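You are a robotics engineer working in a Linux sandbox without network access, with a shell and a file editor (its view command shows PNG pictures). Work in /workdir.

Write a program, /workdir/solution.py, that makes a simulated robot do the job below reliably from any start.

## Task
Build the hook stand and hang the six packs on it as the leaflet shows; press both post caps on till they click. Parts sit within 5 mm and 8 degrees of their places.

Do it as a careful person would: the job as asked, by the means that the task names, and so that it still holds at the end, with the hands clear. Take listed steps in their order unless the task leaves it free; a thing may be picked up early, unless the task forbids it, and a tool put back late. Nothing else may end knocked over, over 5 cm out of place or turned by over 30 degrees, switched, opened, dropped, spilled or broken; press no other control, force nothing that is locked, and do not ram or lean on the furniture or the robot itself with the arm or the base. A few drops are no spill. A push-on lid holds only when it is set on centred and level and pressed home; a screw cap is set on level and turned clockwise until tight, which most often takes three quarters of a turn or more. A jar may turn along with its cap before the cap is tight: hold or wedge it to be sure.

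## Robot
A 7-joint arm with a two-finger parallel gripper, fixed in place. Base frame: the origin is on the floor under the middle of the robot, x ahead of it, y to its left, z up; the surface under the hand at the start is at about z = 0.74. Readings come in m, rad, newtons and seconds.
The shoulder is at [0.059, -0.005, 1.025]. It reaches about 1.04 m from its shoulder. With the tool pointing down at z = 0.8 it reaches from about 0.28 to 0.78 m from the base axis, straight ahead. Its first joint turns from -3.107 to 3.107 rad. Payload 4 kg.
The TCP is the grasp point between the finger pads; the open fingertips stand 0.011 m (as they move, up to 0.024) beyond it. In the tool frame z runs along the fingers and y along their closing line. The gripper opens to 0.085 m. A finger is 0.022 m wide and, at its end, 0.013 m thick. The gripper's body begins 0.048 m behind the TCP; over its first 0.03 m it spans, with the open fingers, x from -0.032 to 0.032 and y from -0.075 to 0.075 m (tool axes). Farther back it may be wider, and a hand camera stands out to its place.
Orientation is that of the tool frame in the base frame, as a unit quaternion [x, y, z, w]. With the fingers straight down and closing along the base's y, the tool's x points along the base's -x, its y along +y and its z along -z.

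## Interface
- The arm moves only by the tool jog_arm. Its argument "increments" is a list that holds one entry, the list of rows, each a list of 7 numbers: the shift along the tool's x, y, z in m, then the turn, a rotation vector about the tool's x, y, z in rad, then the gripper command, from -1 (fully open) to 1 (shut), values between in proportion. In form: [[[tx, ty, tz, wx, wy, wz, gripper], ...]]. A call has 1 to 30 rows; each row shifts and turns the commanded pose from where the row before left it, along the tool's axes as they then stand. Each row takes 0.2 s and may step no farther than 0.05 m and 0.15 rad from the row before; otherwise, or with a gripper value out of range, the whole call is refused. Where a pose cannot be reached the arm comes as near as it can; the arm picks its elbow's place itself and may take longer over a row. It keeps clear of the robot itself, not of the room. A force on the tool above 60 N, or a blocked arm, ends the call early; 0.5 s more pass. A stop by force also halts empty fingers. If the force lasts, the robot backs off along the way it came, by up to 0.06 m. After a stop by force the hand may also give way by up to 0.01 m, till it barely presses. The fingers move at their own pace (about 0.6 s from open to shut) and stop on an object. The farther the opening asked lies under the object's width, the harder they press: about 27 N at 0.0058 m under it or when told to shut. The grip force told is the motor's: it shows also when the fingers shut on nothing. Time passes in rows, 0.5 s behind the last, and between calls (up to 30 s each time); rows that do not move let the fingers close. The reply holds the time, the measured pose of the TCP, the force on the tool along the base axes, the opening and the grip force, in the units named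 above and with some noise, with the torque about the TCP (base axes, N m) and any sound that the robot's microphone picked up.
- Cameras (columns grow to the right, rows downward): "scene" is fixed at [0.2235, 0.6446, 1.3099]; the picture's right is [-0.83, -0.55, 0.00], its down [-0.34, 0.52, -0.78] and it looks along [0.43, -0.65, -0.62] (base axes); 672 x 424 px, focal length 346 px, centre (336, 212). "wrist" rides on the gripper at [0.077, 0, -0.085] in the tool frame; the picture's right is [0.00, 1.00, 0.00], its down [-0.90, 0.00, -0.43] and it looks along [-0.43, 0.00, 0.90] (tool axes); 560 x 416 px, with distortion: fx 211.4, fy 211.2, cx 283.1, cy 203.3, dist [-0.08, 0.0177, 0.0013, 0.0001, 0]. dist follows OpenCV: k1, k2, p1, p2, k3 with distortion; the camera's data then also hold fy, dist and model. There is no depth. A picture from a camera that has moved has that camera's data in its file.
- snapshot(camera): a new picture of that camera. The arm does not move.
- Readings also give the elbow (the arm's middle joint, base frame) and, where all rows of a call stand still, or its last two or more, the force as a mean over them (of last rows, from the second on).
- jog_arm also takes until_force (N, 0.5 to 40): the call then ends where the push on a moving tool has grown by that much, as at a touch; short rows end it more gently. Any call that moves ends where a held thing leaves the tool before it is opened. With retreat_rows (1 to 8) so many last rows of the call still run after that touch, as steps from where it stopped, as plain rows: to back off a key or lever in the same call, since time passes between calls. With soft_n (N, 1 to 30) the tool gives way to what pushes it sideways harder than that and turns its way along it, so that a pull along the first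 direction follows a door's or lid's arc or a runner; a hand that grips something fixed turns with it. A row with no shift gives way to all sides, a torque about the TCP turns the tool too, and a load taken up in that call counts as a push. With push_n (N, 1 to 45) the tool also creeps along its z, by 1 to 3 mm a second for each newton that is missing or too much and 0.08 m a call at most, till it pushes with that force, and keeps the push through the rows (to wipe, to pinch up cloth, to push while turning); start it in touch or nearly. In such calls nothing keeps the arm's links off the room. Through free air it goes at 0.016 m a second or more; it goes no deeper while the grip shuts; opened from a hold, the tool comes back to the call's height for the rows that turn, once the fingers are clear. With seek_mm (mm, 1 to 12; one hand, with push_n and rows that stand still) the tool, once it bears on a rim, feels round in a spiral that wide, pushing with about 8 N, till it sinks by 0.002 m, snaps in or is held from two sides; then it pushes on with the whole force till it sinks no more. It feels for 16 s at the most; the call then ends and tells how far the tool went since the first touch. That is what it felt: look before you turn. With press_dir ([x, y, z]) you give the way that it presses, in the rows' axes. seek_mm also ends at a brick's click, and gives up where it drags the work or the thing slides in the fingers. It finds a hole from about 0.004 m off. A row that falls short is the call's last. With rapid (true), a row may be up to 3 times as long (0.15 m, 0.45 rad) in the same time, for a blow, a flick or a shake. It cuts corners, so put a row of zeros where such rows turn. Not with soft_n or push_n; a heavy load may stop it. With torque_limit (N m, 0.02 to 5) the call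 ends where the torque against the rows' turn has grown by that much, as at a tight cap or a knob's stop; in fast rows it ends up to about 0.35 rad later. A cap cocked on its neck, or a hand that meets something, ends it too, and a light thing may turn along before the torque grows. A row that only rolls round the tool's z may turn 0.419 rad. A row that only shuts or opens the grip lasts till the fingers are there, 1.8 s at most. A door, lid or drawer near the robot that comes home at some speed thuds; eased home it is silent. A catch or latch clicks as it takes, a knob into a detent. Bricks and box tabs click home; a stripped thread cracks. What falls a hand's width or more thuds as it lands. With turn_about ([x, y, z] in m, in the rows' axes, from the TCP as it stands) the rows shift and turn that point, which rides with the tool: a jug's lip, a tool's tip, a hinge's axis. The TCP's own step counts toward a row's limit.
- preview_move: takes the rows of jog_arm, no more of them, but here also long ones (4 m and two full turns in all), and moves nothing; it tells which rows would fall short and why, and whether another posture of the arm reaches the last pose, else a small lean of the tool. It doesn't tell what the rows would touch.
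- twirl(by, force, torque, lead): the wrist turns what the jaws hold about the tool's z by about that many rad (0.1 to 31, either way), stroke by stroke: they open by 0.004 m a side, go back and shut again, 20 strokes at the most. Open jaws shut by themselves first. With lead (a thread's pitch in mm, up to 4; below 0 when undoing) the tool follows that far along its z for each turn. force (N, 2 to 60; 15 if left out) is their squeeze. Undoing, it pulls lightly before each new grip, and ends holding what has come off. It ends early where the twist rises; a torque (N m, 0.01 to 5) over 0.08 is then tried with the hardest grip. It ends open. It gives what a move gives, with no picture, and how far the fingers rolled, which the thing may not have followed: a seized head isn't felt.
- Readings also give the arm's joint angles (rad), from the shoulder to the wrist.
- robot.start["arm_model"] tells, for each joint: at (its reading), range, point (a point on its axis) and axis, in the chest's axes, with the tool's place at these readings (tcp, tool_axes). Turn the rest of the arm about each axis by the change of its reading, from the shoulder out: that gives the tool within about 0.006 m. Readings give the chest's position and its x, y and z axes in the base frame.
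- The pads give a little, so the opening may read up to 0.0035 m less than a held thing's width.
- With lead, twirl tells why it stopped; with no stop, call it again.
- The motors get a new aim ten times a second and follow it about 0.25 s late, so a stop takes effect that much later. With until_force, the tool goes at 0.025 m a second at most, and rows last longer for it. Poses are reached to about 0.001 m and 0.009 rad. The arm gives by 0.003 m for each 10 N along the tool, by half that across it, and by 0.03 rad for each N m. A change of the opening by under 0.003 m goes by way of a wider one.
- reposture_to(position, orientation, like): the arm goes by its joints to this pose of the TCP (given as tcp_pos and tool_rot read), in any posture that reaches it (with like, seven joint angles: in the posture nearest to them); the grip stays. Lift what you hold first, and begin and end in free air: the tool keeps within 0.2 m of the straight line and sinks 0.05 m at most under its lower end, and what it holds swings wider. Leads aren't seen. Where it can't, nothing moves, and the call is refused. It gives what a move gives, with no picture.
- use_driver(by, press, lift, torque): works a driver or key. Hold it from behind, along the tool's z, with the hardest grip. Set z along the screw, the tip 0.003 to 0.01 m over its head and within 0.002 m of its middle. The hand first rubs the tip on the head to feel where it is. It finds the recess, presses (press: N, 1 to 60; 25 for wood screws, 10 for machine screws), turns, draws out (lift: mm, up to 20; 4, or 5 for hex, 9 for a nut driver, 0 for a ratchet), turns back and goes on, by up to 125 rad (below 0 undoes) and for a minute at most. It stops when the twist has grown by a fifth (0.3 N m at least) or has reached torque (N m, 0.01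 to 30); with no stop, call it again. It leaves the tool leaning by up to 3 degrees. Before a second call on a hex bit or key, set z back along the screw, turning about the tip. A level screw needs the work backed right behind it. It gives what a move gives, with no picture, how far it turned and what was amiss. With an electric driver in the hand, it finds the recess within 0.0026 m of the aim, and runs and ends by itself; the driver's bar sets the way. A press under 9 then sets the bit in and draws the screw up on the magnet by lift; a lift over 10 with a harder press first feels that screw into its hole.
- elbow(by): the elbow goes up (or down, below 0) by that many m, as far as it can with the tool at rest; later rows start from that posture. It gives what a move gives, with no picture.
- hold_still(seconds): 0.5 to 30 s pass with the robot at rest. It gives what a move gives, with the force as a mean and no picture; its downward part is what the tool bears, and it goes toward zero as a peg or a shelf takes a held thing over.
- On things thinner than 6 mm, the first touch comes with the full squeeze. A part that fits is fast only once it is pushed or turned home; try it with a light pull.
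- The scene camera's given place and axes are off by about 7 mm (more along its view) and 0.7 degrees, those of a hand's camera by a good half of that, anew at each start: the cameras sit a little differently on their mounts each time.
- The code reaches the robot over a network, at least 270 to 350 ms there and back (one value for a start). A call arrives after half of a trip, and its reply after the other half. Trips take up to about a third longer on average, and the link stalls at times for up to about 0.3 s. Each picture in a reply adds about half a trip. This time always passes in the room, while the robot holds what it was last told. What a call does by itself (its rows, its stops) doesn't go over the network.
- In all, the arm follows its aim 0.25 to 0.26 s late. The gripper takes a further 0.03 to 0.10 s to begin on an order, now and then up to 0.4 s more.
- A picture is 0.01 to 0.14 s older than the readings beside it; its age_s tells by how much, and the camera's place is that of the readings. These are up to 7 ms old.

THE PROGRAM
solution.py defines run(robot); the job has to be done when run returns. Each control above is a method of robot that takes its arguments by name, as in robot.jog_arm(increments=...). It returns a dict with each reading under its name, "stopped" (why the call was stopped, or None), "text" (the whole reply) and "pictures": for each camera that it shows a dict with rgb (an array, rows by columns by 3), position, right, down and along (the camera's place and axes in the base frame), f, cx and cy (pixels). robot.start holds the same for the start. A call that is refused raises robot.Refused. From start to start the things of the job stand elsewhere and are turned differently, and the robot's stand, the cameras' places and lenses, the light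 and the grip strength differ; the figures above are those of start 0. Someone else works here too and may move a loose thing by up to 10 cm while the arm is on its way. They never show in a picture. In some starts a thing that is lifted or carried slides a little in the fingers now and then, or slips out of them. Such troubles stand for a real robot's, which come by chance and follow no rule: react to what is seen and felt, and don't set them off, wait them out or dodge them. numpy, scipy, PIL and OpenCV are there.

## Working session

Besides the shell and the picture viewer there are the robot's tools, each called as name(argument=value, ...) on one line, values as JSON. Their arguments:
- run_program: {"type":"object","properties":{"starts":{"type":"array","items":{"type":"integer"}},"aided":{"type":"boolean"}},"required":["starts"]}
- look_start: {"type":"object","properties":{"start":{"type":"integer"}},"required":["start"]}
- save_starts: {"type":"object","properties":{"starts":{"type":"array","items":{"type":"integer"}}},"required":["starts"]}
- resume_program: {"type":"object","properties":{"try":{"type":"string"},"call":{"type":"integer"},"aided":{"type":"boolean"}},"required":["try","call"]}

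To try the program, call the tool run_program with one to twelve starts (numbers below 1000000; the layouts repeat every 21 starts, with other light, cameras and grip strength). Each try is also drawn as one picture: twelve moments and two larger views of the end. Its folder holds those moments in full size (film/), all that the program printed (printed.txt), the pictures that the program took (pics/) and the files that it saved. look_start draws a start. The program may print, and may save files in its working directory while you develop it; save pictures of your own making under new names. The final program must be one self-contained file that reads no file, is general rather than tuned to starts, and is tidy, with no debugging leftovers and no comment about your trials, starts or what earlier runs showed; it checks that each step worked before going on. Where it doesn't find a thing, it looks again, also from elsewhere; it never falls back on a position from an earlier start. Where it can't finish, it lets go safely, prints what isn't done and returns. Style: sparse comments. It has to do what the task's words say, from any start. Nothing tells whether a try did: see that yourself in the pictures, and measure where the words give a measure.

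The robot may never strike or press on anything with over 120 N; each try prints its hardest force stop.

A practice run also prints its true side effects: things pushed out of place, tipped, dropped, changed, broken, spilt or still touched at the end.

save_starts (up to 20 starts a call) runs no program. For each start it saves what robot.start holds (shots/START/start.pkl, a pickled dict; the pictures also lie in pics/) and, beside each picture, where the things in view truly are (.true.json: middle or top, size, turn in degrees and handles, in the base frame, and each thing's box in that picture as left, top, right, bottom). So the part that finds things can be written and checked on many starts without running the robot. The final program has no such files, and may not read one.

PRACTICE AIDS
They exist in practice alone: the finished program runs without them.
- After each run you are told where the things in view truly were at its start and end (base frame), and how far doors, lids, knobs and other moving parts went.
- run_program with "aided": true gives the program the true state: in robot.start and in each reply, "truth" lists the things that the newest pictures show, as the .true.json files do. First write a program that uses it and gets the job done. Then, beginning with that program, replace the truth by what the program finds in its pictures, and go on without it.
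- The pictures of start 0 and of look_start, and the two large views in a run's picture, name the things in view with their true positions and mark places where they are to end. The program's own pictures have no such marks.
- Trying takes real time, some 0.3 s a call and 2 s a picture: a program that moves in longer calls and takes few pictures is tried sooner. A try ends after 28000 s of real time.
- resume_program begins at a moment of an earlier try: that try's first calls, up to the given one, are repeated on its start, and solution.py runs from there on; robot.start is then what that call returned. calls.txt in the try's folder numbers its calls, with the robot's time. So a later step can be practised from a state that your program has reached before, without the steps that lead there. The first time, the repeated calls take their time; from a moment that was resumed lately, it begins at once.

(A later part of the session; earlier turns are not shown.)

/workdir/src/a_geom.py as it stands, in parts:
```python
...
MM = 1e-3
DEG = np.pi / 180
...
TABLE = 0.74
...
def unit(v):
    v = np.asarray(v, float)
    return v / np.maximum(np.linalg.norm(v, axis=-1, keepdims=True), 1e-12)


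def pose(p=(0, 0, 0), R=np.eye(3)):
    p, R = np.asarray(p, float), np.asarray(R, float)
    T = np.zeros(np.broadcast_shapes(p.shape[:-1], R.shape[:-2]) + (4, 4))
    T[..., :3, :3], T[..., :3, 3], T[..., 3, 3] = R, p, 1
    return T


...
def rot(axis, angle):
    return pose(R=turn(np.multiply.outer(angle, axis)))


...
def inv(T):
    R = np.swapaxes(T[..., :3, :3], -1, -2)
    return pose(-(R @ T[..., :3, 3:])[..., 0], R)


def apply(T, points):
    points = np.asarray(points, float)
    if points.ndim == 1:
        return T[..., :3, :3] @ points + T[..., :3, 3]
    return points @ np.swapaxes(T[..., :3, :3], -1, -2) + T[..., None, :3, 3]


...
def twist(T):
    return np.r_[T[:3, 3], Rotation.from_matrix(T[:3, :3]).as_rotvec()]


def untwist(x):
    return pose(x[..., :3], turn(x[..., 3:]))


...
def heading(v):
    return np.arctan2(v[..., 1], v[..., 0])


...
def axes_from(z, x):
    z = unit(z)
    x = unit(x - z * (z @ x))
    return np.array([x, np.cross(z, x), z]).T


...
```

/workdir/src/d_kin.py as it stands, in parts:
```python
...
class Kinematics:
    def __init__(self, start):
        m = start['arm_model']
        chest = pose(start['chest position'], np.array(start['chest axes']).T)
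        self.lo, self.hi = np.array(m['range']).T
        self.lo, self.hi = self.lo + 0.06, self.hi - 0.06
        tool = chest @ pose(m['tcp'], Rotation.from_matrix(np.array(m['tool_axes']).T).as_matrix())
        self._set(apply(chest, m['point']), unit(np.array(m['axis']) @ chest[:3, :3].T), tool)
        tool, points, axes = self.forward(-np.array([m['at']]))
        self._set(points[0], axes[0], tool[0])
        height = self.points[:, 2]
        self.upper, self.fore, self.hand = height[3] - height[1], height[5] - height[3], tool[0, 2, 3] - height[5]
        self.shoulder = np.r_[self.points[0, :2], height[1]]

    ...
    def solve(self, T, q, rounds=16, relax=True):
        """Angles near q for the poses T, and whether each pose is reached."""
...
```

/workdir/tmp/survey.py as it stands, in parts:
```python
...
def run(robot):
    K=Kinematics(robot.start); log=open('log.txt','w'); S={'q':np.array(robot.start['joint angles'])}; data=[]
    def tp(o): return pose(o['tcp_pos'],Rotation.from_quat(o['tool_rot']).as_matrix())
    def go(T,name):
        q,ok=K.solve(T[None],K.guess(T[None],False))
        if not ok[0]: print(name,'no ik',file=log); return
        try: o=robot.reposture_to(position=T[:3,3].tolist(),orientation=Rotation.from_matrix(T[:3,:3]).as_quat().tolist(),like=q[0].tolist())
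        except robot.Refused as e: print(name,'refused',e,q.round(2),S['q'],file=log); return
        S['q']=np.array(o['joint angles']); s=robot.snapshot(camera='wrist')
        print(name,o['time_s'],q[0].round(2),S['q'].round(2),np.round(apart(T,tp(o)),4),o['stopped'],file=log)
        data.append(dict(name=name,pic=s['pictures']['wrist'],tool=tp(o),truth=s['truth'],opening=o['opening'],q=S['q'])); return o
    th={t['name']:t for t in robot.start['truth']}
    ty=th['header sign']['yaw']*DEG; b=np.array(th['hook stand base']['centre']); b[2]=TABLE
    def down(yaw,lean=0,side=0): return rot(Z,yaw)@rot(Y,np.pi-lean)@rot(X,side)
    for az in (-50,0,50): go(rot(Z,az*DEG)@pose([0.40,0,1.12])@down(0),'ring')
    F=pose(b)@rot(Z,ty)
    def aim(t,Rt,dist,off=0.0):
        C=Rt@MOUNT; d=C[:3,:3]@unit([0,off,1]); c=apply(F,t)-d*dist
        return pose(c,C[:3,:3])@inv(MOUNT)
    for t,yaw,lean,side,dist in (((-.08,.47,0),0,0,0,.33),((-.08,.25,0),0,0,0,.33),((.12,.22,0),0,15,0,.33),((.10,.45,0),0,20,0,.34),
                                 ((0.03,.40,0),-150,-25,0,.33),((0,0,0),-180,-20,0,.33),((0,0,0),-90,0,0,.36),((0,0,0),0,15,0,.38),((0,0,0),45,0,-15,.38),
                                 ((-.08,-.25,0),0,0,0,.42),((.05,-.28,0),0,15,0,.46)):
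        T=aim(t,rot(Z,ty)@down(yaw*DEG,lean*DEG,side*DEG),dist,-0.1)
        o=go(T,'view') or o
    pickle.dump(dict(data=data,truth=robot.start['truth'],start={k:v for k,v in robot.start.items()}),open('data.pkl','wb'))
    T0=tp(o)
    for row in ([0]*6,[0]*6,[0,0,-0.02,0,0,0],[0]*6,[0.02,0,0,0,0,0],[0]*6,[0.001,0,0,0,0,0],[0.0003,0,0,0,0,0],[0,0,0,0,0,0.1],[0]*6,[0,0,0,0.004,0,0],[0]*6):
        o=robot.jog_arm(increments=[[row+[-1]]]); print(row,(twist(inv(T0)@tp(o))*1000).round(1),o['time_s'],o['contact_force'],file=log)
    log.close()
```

View /workdir/tmp/a.png

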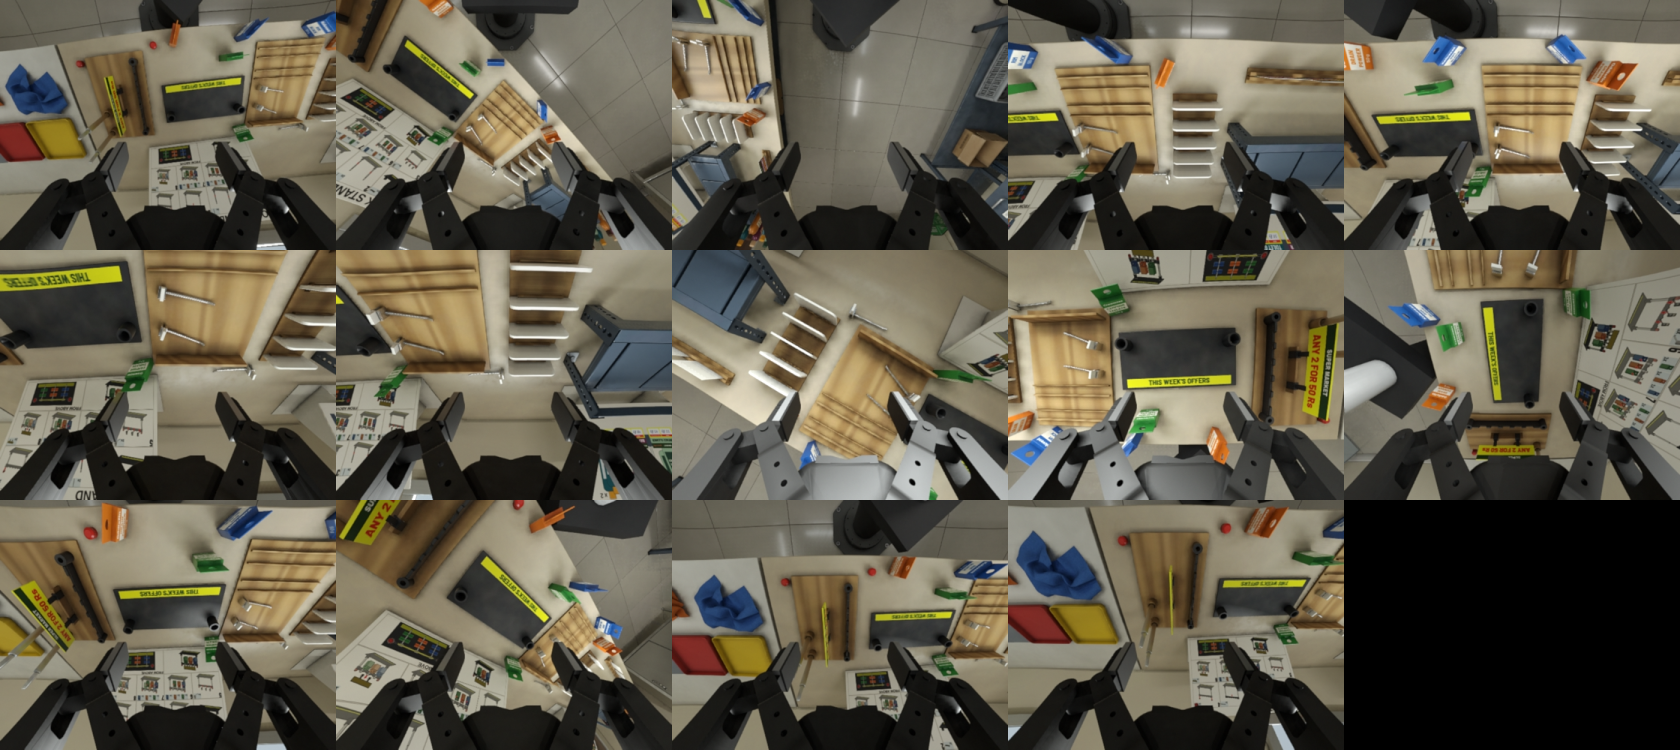

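```bash
cd /workdir
cat > src/b_models.py <<'E'

# ---------------------------------------------------------------- shapes (given in millimetres)

class Solid:
    """A convex piece: its faces as half-spaces, and its edges with the faces that meet there."""

    def __init__(self, corners):
        self.corners = np.asarray(corners, float).reshape(-1, 3) * MM
        hull = ConvexHull(self.corners)
        eq = hull.equations
        same = (eq[:, :3] @ eq[:, :3].T > 1 - 1e-7).argmax(1)
        self.planes = eq[np.unique(same)]
        self.triangles, self.normals = self.corners[hull.simplices], eq[:, :3]
        self.edges = [(*self.corners[np.delete(hull.simplices[i], k)], eq[i, :3], eq[j, :3])
                      for i, row in enumerate(hull.neighbors) for k, j in enumerate(row) if same[i] < same[j]]


def box(x, y, z):
    span = [v if isinstance(v, tuple) else (-v, v) for v in (x, y, z)]
    return Solid(list(itertools.product(*span)))


def rod(a, b, ra, rb=None, sides=20):
    a, b = np.array(a, float), np.array(b, float)
    R = axes_from(b - a, X if abs(unit(b - a)[0]) < 0.9 else Y)
    angle = np.arange(sides) * 2 * np.pi / sides
    ring = np.c_[np.cos(angle), np.sin(angle)] @ R[:, :2].T * 1.005
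    return Solid(np.r_[a + ring * ra, b + ring * (rb or ra)])


def upright(x, y, z, ra, rb=None):
    return rod((x, y, z[0]), (x, y, z[1]), ra, rb)


def slab(half, outline, x=0):
    return Solid([(x + s * half, y, z) for s in (-1, 1) for y, z in outline])


class Shape:
    """A set of solids with points along their edges and over their faces.

    Marks are printed edges: (point, point, face normal, way out of the part's colour).
    """

    def __init__(self, solids, marks=(), step=2.5, patch=6.0, paint=None):
        self.solids = solids
        self.planes = np.concatenate([s.planes for s in solids])
        self.first = np.cumsum([0] + [len(s.planes) for s in solids[:-1]])
        self.corners = np.concatenate([s.corners for s in solids])
        self.centre = (self.corners.min(0) + self.corners.max(0)) / 2
        self.radius = np.linalg.norm(self.corners - self.centre, axis=1).max()
        if step:
            self._sample_edges(marks, step * MM)
        if patch:
            self._sample_faces(patch * MM, paint)

    def depth(self, points):
        return np.maximum.reduceat(points @ self.planes[:, :3].T + self.planes[:, 3], self.first, axis=1)

    def _sample_edges(self, marks, step):
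        rows = []
        lines = [(k, *e) for k, s in enumerate(self.solids) for e in s.edges]
        for k, a, b, n, m in lines + [(-1, np.array(a) * MM, np.array(b) * MM, n, m) for a, b, n, m in marks]:
            count = max(1, round(np.linalg.norm(b - a) / step))
            rows += [np.r_[a + (b - a) * (i + 0.5) / count, unit(b - a), n, m, k] for i in range(count)]
        rows = np.array(rows)
        depth = self.depth(rows[:, :3])
        depth[np.arange(len(rows)), rows[:, 12].astype(int)] = 1
        rows = rows[(depth.min(1) > 0.1 * MM) | (rows[:, 12] < 0)]
        self.edge, self.along, self.side_a, self.side_b = np.split(rows[:, :12], 4, axis=1)
        self.mark = rows[:, 12] < 0
        self.sharp = (self.side_a * self.side_b).sum(1) < 0.8

    def _sample_faces(self, patch, paint):
        rows = []
        for k, s in enumerate(self.solids):
            area = np.linalg.norm(np.cross(*np.swapaxes(s.triangles[:, 1:] - s.triangles[:, :1], 0, 1)), axis=1) / 2
            count = max(4, round(area.sum() / patch ** 2))
            i = np.arange(count) + 0.5
            face = np.searchsorted(np.cumsum(area), i / count * area.sum())
            u, v = np.sqrt(i * 0.7548777 % 1)[:, None], (i * 0.5698403 % 1)[:, None]
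            a, b, c = np.swapaxes(s.triangles[face], 0, 1)
            p = a * (1 - u) + u * (b * (1 - v) + c * v)
            depth = self.depth(p)
            depth[:, k] = 1
            rows.append(np.c_[p, s.normals[face] * area.sum() / count][depth.min(1) > 0.1 * MM])
        self.skin, self.skin_area = np.split(np.concatenate(rows), 2, axis=1)
        self.tint = paint(self.skin / MM, unit(self.skin_area)) if paint else np.ones(len(self.skin))

    def blocks(self, eye, points, grow=0.0, short=1.5 * MM):
        """Which of the sight lines from eye to the points pass through the shape."""
        ray = points - eye
        rate = ray @ self.planes[:, :3].T
        rate[np.abs(rate) < 1e-12] = 1e-12
        t = -(self.planes[:, :3] @ eye + self.planes[:, 3] - grow) / rate
        enter = np.maximum.reduceat(np.where(rate < 0, t, 0), self.first, axis=1)
        leave = np.minimum.reduceat(np.where(rate > 0, t, np.inf), self.first, axis=1)
        return ((enter < leave) & (enter < 1 - short / np.linalg.norm(ray, axis=1)[:, None])).any(1)


def ring_marks(centre, radius, normal, sides=16):
    R = axes_from(normal, X)
    angle = np.arange(2 * sides + 1) * np.pi / sides
    way = np.c_[np.cos(angle), np.sin(angle)] @ R[:, :2].T
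    points = np.array(centre) + way * radius / np.cos(np.pi / sides)
    return [(points[i], points[i + 2], normal, -way[i + 1]) for i in range(0, 2 * sides, 2)]


def outline_marks(corners, normal):
    corners = np.array(corners, float)
    return [(a, b, normal, unit((a + b) / 2 - corners.mean(0))) for a, b in zip(corners, np.roll(corners, 1, 0))]


POST_X, POST_Y, PLATE, SOCKET_TOP = 128, 40, 6, 46
POST_LENGTH, SHOULDER = 194, 150
NOTCH_FLOOR, CLIP_DEPTH = 24, 22
HOLE_Z, HOLE_RADIUS, ROD_RADIUS = 83, 7, 2.5
ROD = np.array([[0, -6.4, 6.5], [0, -88.5, 10], [0, -100.5, 17]])

BASE = Shape([box(150, 75, (0, PLATE))] + [upright(s * POST_X, POST_Y, (PLATE, SOCKET_TOP), 15) for s in (-1, 1)],
             step=5, patch=0)
STRIP = Shape([box(135, (-69, -47), (PLATE - 0.1, PLATE))], step=5, patch=8)
POST = Shape([upright(0, 0, (0, SHOULDER), 8), upright(0, 0, (SHOULDER, POST_LENGTH - 5), 5),
              upright(0, 0, (POST_LENGTH - 5, POST_LENGTH), 5, 3)], step=4)
BAR = Shape([box(117, 3, (0, NOTCH_FLOOR))] + [upright(s * POST_X, 0, (0, 30), 11.5) for s in (-1, 1)]
            + [Solid([(x, y, z) for y in (-3, 3) for x, z in
                      ((a, NOTCH_FLOOR), (b, NOTCH_FLOOR), (a + 2, 29), (b - 2, 29))])
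               for a, b in ((-119, -91), (-69, -51), (-29, -11), (11, 29), (51, 69), (91, 119))], step=4)
CAP = Shape([upright(0, 0, (0, 16), 11), upright(0, 0, (16, 20), 11, 7)], patch=4)
HOOK = Shape([slab(9.5, [(s * 6.4, 0), (s * 5.6, 0), (s * 3.4, 4), (s * 3.4, CLIP_DEPTH), (s * 6.4, CLIP_DEPTH)])
              for s in (-1, 1)]
             + [box(9.5, 6.4, (CLIP_DEPTH, 25)), box(9.5, 3, (25, 41)),
                rod(ROD[0], ROD[1], ROD_RADIUS), rod(ROD[1], ROD[2], ROD_RADIUS)], step=2, patch=4)
PACK = Shape([box(25, 10, (0, 66)), box(25, 1, (66, 98))],
             [m for s in (-1, 1) for m in ring_marks((0, s, HOLE_Z), HOLE_RADIUS, s * Y)
              + [((-24, s * 10, z), (24, s * 10, z), s * Y, way) for z, way in ((12, Z), (42, -Z))]],
             paint=lambda p, n: 1.0 - (np.abs(n[:, 1]) > 0.9) * (((p[:, 2] > 12) & (p[:, 2] < 42))
                                                                 | (np.hypot(p[:, 0], p[:, 2] - HOLE_Z) < HOLE_RADIUS)))
SIGN = Shape([box(95, 2, (47, 97))] + [box((x - w, x + w), d, z) for x in (-40, 40)
                                       for w, d, z in ((10, 6.4, (0, 25)), (6, 3, (25, 47)))], step=0)
SIGN_FACE = Shape([box(95, 2, (47, 82))], step=4, patch=8)


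def finger_tip(opening):
    """How far the fingertips stand beyond the TCP, in mm, at an opening in mm."""
    return np.sqrt(57.5 ** 2 - (opening / 2 - 5.7) ** 2) - 33


def link(half, a, b, r):
    angle = np.arange(8) * np.pi / 4
    return slab(half, [(y + r * np.cos(t), z + r * np.sin(t)) for y, z in (a, b) for t in angle])


MOUNT = pose(np.array([77, 0, -85]) * MM, axes_from([-0.4311, 0, 0.9024], Y))


def hand_solids(opening):
    a, tip = opening / 2, finger_tip(opening)
    shut = np.arcsin(37 / 57.5) - np.arcsin((a - 5.7) / 57.5)
    knuckle = (30.6 + 31.5 * np.cos(shut) + 6.1 * np.sin(shut), -83.5 + 31.5 * np.sin(shut) - 6.1 * np.cos(shut))
    finger = [slab(11, [(a, tip), (a + 8, tip), (a + 13, tip - 5), (a + 13, tip - 38), (a, tip - 38)]),
              slab(14, [(a + 2, tip - 36), (a + 14, tip - 30), (a + 32, tip - 49), (a + 28, tip - 57), (a + 2, tip - 50)]),
              link(19.5, (13.2, -77.5), (a + 7.5, tip - 44.5), 6),
              link(11, knuckle, (a + 25.5, tip - 51), 6.5), link(11, (30.6, -83.5), knuckle, 7)]
    camera = Solid(apply(MOUNT, box(22, 22, (-26, -1)).corners) / MM)
    return (finger + [Solid(s.corners * [1, -1, 1] / MM) for s in finger]
            + [box(30, 38, (-100, -63)), rod((0, 0, -85), (0, 0, -150), 38, 44, 12), camera,
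               box((35, 80), 22, (-135, -108)), box((40, 90), 46, (-205, -135)), box((-62, -35), 22, (-145, -95))])

E
cat > src/c_vision.py <<'E'

# ---------------------------------------------------------------- pictures

def soft(x, edge, width):
    return np.clip((x - edge) / width + 0.5, 0, 1)


# For each colour: a plain contrast that falls at its border, and how surely a pixel has it.
CONTRAST = {
    'blue': lambda r, g, b: b - r,
    'green': lambda r, g, b: g - (r + r + b) / 3,
    'orange': lambda r, g, b: r - g,
    'red': lambda r, g, b: r - g,
    'yellow': lambda r, g, b: (g - b) * 0.8,
    'dark': lambda r, g, b: -(r + g) / 2,
    'wood': lambda r, g, b: (r - b) - 0.5 * r,
    'white': lambda r, g, b: b,
}
MATCH = {
    'blue': lambda r, g, b: soft((b - r) / (b + 15), 0.33, 0.2) * soft((b - g) / (b + 15), 0.2, 0.15),
    'green': lambda r, g, b: soft((g - np.maximum(r, b)) / (g + 15), 0.2, 0.16),
    'orange': lambda r, g, b: soft((r - g) / (r + 15), 0.37, 0.12) * soft((g - b) / (r + 15), 0.08, 0.08),
    'red': lambda r, g, b: soft((r - g) / (r + 15), 0.42, 0.2) * (1 - soft((g - b) / (r + 15), 0.1, 0.08)),
    'yellow': lambda r, g, b: soft((g - b) / (g + 15), 0.45, 0.2) * soft(g / (r + 1), 0.9, 0.08) * soft(r / (g + 1), 0.8, 0.1),
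    'dark': lambda r, g, b: (1 - soft(r, 85, 40)) * (1 - soft(np.abs(r - b) + np.abs(r - g), 24, 16)),
    'wood': lambda r, g, b: soft((r - b) / (r + 10), 0.3, 0.12) * (1 - soft(np.abs((r - g) / (r + 10) - 0.21), 0.15, 0.06)),
}
HANDS = {}


def hand_shape(opening):
    key = int(round(opening))
    if key not in HANDS:
        HANDS[key] = Shape(hand_solids(key), step=0, patch=0)
    return HANDS[key]


class Lens:
    """What is learnt about a camera at this start: how it really sits, and its colour gains."""

    def __init__(self, mount=None):
        self.mount, self.fix, self.gain, self.hidden = mount, np.eye(4), np.ones(3, np.float32), {}


class Picture:
    def __init__(self, data, lens, opening=85.0):
        self.raw, self.lens, self.opening = np.ascontiguousarray(data['rgb'], np.uint8), lens, opening
        self.given = pose(data['position'], axes_from(data['along'], np.array(data['right'])))
        self.focal = np.array([data['f'], data.get('fy', data['f'])])
        self.middle = np.array([data['cx'], data['cy']])
        self.dist = np.array(data.get('dist', np.zeros(5)), float)
        self.cache = {}

    @property
    def T(self):
        return self.given @ self.lens.fix

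    @property
    def tool(self):
        return self.given @ inv(self.lens.mount)

    def layer(self, kind, colour=None):
        if (kind, colour) not in self.cache:
            rgb = self.raw * self.lens.gain
            if kind == 'match':
                rgb = cv2.GaussianBlur(rgb, (0, 0), 0.6)
            table = MATCH if kind == 'match' else CONTRAST
            self.cache[kind, colour] = table[colour](*np.moveaxis(rgb, 2, 0)).astype(np.float32) if colour else rgb
        return self.cache[kind, colour]

    def pixels(self, points):
        T = self.T
        c = (points - T[:3, 3]) @ T[:3, :3]
        depth = np.maximum(c[..., 2], 1e-3)
        x, y = c[..., 0] / depth, c[..., 1] / depth
        rr = np.minimum(x * x + y * y, 9)
        k1, k2, p1, p2, k3 = self.dist
        gain = 1 + rr * (k1 + rr * (k2 + rr * k3))
        u, v = x * gain + 2 * p1 * x * y + p2 * (rr + 2 * x * x), y * gain + p1 * (rr + 2 * y * y) + 2 * p2 * x * y
        return np.where((rr < 9)[..., None], np.stack([u, v], -1) * self.focal + self.middle, -1e4)

    def rays(self, uv):
        flat = cv2.undistortPointsIter((np.reshape(uv, (-1, 1, 2)) - self.middle) / self.focal, np.eye(3), self.dist,
                                       None, None, (3, 20, 1e-8))[:, 0]
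        return unit(np.c_[flat, np.ones(len(flat))])

    @staticmethod
    def sample(image, uv, outside=0.0):
        flat = uv.reshape(-1, 2).astype(np.float32)
        grid = np.resize(flat, (-(-len(flat) // 1024), 1024, 2))
        out = cv2.remap(image, grid, None, cv2.INTER_LINEAR, borderValue=(outside,) * 3)
        return out.reshape((-1,) + image.shape[2:])[:len(flat)].reshape(uv.shape[:-1] + image.shape[2:])

    @property
    def clear(self):
        """1 where the hand does not hide the room."""
        key = round(self.opening / 2) * 2
        if key not in self.lens.hidden:
            h, w = self.raw.shape[:2]
            free = np.ones((h // 4, w // 4), np.float32)
            if self.lens.mount is not None:
                uv = np.mgrid[:h // 4, :w // 4][::-1].reshape(2, -1).T * 4 + 1.5
                eye = self.lens.mount @ self.lens.fix
                fingers = Shape(hand_shape(key).solids[:12], step=0, patch=0)
                free[:] = ~fingers.blocks(eye[:3, 3], apply(eye, self.rays(uv)), 2.5 * MM).reshape(free.shape)
            self.lens.hidden[key] = cv2.resize(free, (w, h))
        return self.lens.hidden[key]

    def in_frame(self, uv, border=3):
        h, w = self.raw.shape[:2]
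        return (uv[..., 0] > border) & (uv[..., 0] < w - 1 - border) & (uv[..., 1] > border) & (uv[..., 1] < h - 1 - border)

    def hides(self, points, others=()):
        eye, hidden = self.T[:3, 3], np.zeros(len(points), bool)
        if self.lens.mount is not None:
            back = inv(self.tool)
            fingers = hand_shape(self.opening)
            hidden = fingers.blocks(apply(back, eye + 0.01 * self.T[:3, 2]), apply(back, points), 1 * MM, 0)
        for shape, T in others:
            back = inv(T)
            hidden |= shape.blocks(apply(back, eye), apply(back, points), 1 * MM, 3 * MM)
        return hidden


# ---------------------------------------------------------------- fitting shapes to pictures

def edge_matches(shape, colour, T, pic, span, others=()):
    """Pairs the shape's visible edge points with the picture's edges within span pixels.

    Gives the points, how their offset across the edge changes as they move, the offset and the edge's strength.
    """
    eye = apply(inv(T), pic.T[:3, 3])
    sight = shape.edge - eye
    front_a, front_b = (shape.side_a * sight).sum(1) < 0, (shape.side_b * sight).sum(1) < 0
    rim = (front_a != front_b) & ~shape.mark
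    crease = front_a & front_b & shape.sharp & ~shape.mark & (colour is None)
    keep = np.nonzero(rim | crease | shape.mark & ((shape.side_a * unit(sight)).sum(1) < -0.2))[0]
    keep = keep[pic.in_frame(pic.pixels(apply(T, shape.edge[keep])))]
    across = np.cross(unit(sight[keep]), shape.along[keep])
    wide = np.linalg.norm(across, axis=1) > 0.25
    keep, across = keep[wide], unit(across[wide])
    out = np.where(shape.mark[keep, None], shape.side_b[keep], shape.side_a[keep] + shape.side_b[keep])
    across *= np.sign((across * out).sum(1))[:, None]
    local = shape.edge[keep]
    seen = ~shape.blocks(eye, local, -0.1 * MM) & ~pic.hides(apply(T, local), others)
    if colour:
        seen &= shape.mark[keep] | ~shape.blocks(eye, local + across * 1.5 * MM, short=-1)
    points, keep, across = apply(T, local[seen]), keep[seen], across[seen] @ T[:3, :3].T
    if not len(points):
        return points, points, np.zeros(0), np.zeros(0)
    uv = pic.pixels(points)
    slope = np.stack([pic.pixels(points + d * 1e-5) - uv for d in np.eye(3)], -1) / 1e-5
    tangent = unit(np.einsum('nij,nj->ni', slope, shape.along[keep] @ T[:3, :3].T))
    normal = tangent[:, ::-1] * [1, -1]
    normal *= np.sign(np.einsum('ni,nij,nj->n', normal, slope, across))[:, None]
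    steps = np.arange(-np.ceil(span) - 2, np.ceil(span) + 2.1, 0.5)
    spots = uv[:, None, None] + steps[:, None, None] * normal[:, None, None] + np.array([-1, 0, 1])[:, None] * tangent[:, None, None]
    profile = pic.sample(pic.layer('contrast', colour), spots).mean(2)
    rise = ndimage.gaussian_filter1d(profile, 1.2, axis=1, order=1, mode='nearest') * 2
    response = -rise if colour else np.sqrt((rise ** 2).mean(2))
    before, here, after = response[:, :-2], response[:, 1:-1], response[:, 2:]
    peak = (here >= before) & (here > after) & (np.abs(steps[1:-1]) <= span) & pic.in_frame(spots[:, 1:-1, 1], 2)
    merit = np.where(peak, np.maximum(here, 0), 0) ** (1.0 if colour else 0.5) * np.exp(-(steps[1:-1] / span) ** 2)
    i, k = np.arange(len(uv)), merit.argmax(1)
    a, b, c = before[i, k], here[i, k], after[i, k]
    offset = steps[1:-1][k] + 0.25 * np.clip((a - c) / np.minimum(a - 2 * b + c, -1e-6), -1, 1)
    return points, np.einsum('ni,nij->nj', normal, slope), offset, np.where(merit[i, k] > 0, b, 0)


def firmness(strength):
    return np.clip((strength - 1.5) / 5, 0, 1)


def motion_rows(points, slope, T):
    g, p = slope @ T[:3, :3], apply(inv(T), points)
    return np.c_[g, np.cross(p, g)]


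def robust_step(J, offset, weight, span, stiffness, pull):
    x, scale = np.zeros(J.shape[1]), span
    for _ in range(5):
        w = weight / (1 + ((offset - J @ x) / scale) ** 2) ** 2
        H = (J * w[:, None]).T @ J + stiffness
        x = np.linalg.solve(H, (J * w[:, None]).T @ offset + pull)
        scale = max(scale * 0.7, 0.7)
    return x, H


def fit(looks, T, pics, spans=(6, 4, 3, 2, 2), loose=(20, 20, 20, 20, 20, 20), frame=None, others=(), flat=False):
    """Refines the pose T by the edges in the pictures; gives it and the share of its edges that were found.

    loose says in mm and degrees, along the axes of frame, how far the pose may well be off. With flat,
    the part stays upright.
    """
    start = T
    frame = T if frame is None else frame
    rel = inv(T) @ frame
    weights = 1 / (np.array(loose) * np.repeat([MM, DEG], 3)) ** 2 * 6
    for span in spans:
        found = [edge_matches(shape, colour, T, pic, span, others) for shape, colour in looks for pic in pics]
        points, slope, offset, strength = (np.concatenate(f) for f in zip(*found))
        if len(points) < 8:
            return start, 0.0
        J, F = motion_rows(points, slope, T @ rel), T @ rel
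        stiffness, pull = np.diag(weights), weights * twist(inv(F) @ frame)
        if flat:
            up, lean = np.outer(F[2, :3], F[2, :3]), np.cross(T[:3, 2], Z) @ F[:3, :3]
            stiffness[3:, 3:] += 1e7 * (np.eye(3) - up)
            pull[3:] += 1e7 * lean
        x, _ = robust_step(J, offset, firmness(strength), span * 0.6, stiffness, pull)
        T = F @ untwist(x) @ inv(rel)
    return T, float(np.mean(firmness(strength) * np.exp(-(offset - J @ x) ** 2)))


def calibrate(lens, things, pics):
    """Finds how the hand camera sits, from things that lie flat on the table, seen from many sides."""
    poses = [T for _, T in things]
    for span in (8, 6, 4, 3, 2, 2, 2):
        blocks, offsets, weights = [], [], []
        for k, (looks, _) in enumerate(things):
            for (shape, colour), pic in itertools.product(looks, pics):
                points, slope, offset, strength = edge_matches(shape, colour, poses[k], pic, span)
                J = np.zeros((len(points), 6 + 6 * len(things)))
                J[:, :6] = -motion_rows(points, slope, pic.T)
                J[:, 6 + 6 * k:12 + 6 * k] = motion_rows(points, slope, poses[k])
                blocks.append(J), offsets.append(offset), weights.append(firmness(strength))
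        stiff = 6 / np.r_[[3 * MM] * 3, [0.4 * DEG] * 3, [1, 1, 0.5 * MM, 0.1 * DEG, 0.1 * DEG, 1] * len(things)] ** 2
        error = np.concatenate([twist(inv(lens.fix))] + [
            twist(inv(T) @ pose([*T[:2, 3], TABLE]) @ rot(Z, heading(T[:3, 0]))) for T in poses])
        x, _ = robust_step(np.concatenate(blocks), np.concatenate(offsets), np.concatenate(weights), span * 0.6,
                           np.diag(stiff), stiff * error)
        lens.fix = lens.fix @ untwist(x[:6])
        poses = [T @ untwist(d) for T, d in zip(poses, x[6:].reshape(-1, 6))]
    lens.hidden.clear()
    return poses

E
cat > tmp/dev.py <<'E'
import sys,glob,pickle,json,time,os
import numpy as np,cv2
for f in sorted(glob.glob('/workdir/src/*.py')): exec(compile(open(f).read(),f,'exec'))
BASE_LOOKS=[(BASE,'dark'),(STRIP,'yellow')]
def tpose(t,shape):
    R=rot(Z,t['yaw']*DEG); return pose(t['centre'])@R@pose(-shape.centre)
def load(run):
    d=pickle.load(open(glob.glob(f'/workdir/runs/{run}/data.pkl')[0],'rb'))
    L=Lens(); P=[Picture(x['pic'],L,x['opening']*1000) for x in d['data']]
    ms=np.array([twist(inv(MOUNT)@inv(x['tool'])@p.given) for x,p in zip(d['data'],P)]); L.mount=MOUNT@untwist(ms.mean(0)); L.ms=ms
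    return d,L,P
def draw(im,pic,shape,T,s=1,col=(255,0,255),colour=None,off=(0,0)):
    pts,sl,o,st=edge_matches(shape,colour,T,pic,2)
    for (u,v),q in zip((pic.pixels(pts)+.5-off)*s-.5,st): cv2.circle(im,(int(u*16),int(v*16)),12,col if q>2 else (0,255,255),-1,16,4)
def wire(im,pic,solids,T,s=1,col=(255,0,255),off=(0,0)):
    for so in solids:
        for a,b,n,m in so.edges:
            if n@m>0.9: continue
            uv=(pic.pixels(apply(T,np.linspace(a,b,8)))+.5-off)*s-.5; uv=uv[(np.abs(uv)<4000).all(1)]
            if len(uv)>1: cv2.polylines(im,[(uv*16).astype(np.int32)],False,col,1,16,4)
def big(pic,s): return cv2.resize(pic.raw,None,fx=s,fy=s,interpolation=cv2.INTER_CUBIC)
def crop(pic,items,size=400,pad=1.3,wires=False,gamma=1):
    sh,T=items[0][:2]; uv=pic.pixels(apply(T,sh.corners)); uv=uv[(np.abs(uv)<2000).all(1)]
    if not len(uv): return np.zeros((size,size,3),np.uint8)
    c=(uv.min(0)+uv.max(0))/2; w=min(max(np.ptp(uv,axis=0).max()*pad,30),560); s=size/w; off=c-w/2
    im=cv2.warpAffine(pic.raw,np.array([[s,0,(.5-off[0])*s-.5],[0,s,(.5-off[1])*s-.5]]),(size,size),flags=cv2.INTER_CUBIC)
    if gamma!=1: im=(255*(im/255.)**gamma).astype(np.uint8)
    for it in items:
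        if wires or not hasattr(it[0],'edge'): wire(im,pic,it[0].solids,it[1],s,off=off)
        else: draw(im,pic,it[0],it[1],s,colour=it[2] if len(it)>2 else None,off=off)
    return im
def tile(ims,n,f='/workdir/tmp/a.png'):
    h=max(i.shape[0] for i in ims); w=max(i.shape[1] for i in ims); M=np.zeros((-(-len(ims)//n)*h,n*w,3),np.uint8)
    for k,i in enumerate(ims): M[k//n*h:k//n*h+i.shape[0],k%n*w:k%n*w+i.shape[1]]=i
    cv2.imwrite(f,M[:,:,::-1])
def fpic(f,L=None,op=85):
    j=json.load(open(f.replace('.png','.json'))); j['rgb']=cv2.imread(f)[:,:,::-1]; return Picture(j,L or Lens(MOUNT if 'wrist' in f else None),op)
np.set_printoptions(suppress=True,precision=3,linewidth=170)
E
cat > tmp/t1.py <<'E'
exec(open('tmp/dev.py').read())
for run in ('006_start7','006_start3'):
    d,L,P=load(run); print('mount',L.ms.mean(0)*1000,L.ms.std(0)*1000)
    t=[t for t in d['truth'] if t['name']=='hook stand base'][0]; T=tpose(t,BASE)
    t0=time.time(); T2,=calibrate(L,[(BASE_LOOKS,T)],P); print(time.time()-t0,twist(L.fix)*1000,twist(inv(T)@T2)*1000)
    for p in P:
        r=[edge_matches(s,c,T2,p,2) for s,c in BASE_LOOKS]
        print([ (len(x[2]),round(np.median(x[2]),2),round(np.std(x[2][x[3]>5]),2)) for x in r if len(x[2])>10],end=' ')
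    print()
    for sub in (P[::2],P[1::2]):
        L.fix=np.eye(4); T3,=calibrate(L,[(BASE_LOOKS,T)],sub); print(twist(L.fix)*1000,twist(inv(T)@T3)*1000)
ims=[]
for k,op in ((4,85),(14,0)):
    p=fpic(f'runs/005_start14/pics/{k:03d}_wrist.png'); im=(255*(big(p,1.3)/255.)**.6).astype(np.uint8); wire(im,p,hand_solids(op)[:12],p.tool,1.3); ims.append(im)
for k,op in ((3,85),(13,0)):
    s=fpic(f'runs/005_start14/pics/{k:03d}_scene.png'); w=fpic(f'runs/005_start14/pics/{k+1:03d}_wrist.png'); im=big(s,2.4); wire(im,s,hand_solids(op),w.tool,2.4); ims.append(im[240:780,450:1178])
tile(ims,2)
E
python3 tmp/t1.py 2>&1 | sed 's/np.float64//g'
```

```text
mount [-0.197 -0.303  0.073  0.803 -0.018  0.631] [0.463 0.733 0.27  1.038 0.803 0.529]
1.1702206134796143 [-1.527  1.376 -1.279 -1.19   3.957 -0.417] [ 0.04  -0.328  0.135 -1.334  0.392  6.789]
[(188, (-0.15), (0.38)), (117, (0.39), (0.28))] [(189, (-0.25), (0.2)), (118, (0.39), (0.35))] [(37, (0.03), (0.31)), (19, (0.07), (0.45))] [(116, (-0.37), (0.52)), (64, (0.35), (0.36))] [(174, (-0.28), (0.29)), (118, (0.35), (0.35))] [(160, (-0.41), (0.29)), (95, (0.24), (0.26))] [(64, (-0.7), (0.48))] [(61, (0.14), (0.55))] [(184, (-0.16), (0.16)), (118, (0.43), (0.19))] [(188, (-0.16), (0.23)), (117, (0.43), (0.18))] [(198, (-0.24), (0.55)), (118, (0.69), (0.56))] [(190, (-0.16), (0.33)), (117, (0.39), (0.3))] [(176, (-0.15), (0.54)), (118, (0.29), (0.45))] [(197, (-0.25), (0.44)), (118, (0.3), (0.4))] 
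[-0.809  0.156 -1.26  -3.884  2.56  -0.628] [ 0.202 -0.078  0.023 -0.473  0.142  7.554]
[-1.234  2.084 -1.411  0.241  3.342 -0.408] [ 0.001 -0.409  0.079 -0.643  0.078  6.077]
mount [-0.59  -0.314  0.184  0.95  -0.389  2.113] [0.606 0.748 0.428 1.424 0.975 1.278]
1.130352258682251 [-1.746  0.337 -0.922 -8.757  3.526 -6.056] [ 0.419 -0.457  0.065 -1.57  -0.181 -5.766]
[] [(189, (-0.39), (0.35)), (118, (0.49), (0.4))] [(190, (-0.25), (0.45)), (118, (0.48), (0.49))] [(113, (-0.41), (0.49)), (62, (0.48), (0.4))] [(175, (-0.48), (0.45)), (118, (0.31), (0.51))] [(160, (-0.23), (0.44)), (93, (0.35), (0.2))] [(63, (-0.55), (0.67))] [(61, (0.68), (0.81))] [(186, (-0.07), (0.36)), (118, (0.47), (0.23))] [(188, (-0.09), (0.43)), (117, (0.41), (0.28))] [(197, (-0.4), (0.4)), (118, (0.64), (0.47))] [(190, (-0.05), (0.36)), (117, (0.51), (0.27))] [(177, (-0.38), (0.3)), (118, (0.43), (0.43))] [(196, (-0.45), (0.38)), (118, (0.38), (0.45))] 
[-1.322 -0.233 -1.269 -9.587  2.516 -6.273] [ 0.79  -0.176 -0.054 -0.695 -0.087 -5.18 ]
[-1.161  1.765 -0.927 -5.801  2.177 -5.576] [ 0.261 -0.436  0.13  -0.727 -0.099 -6.739]
```

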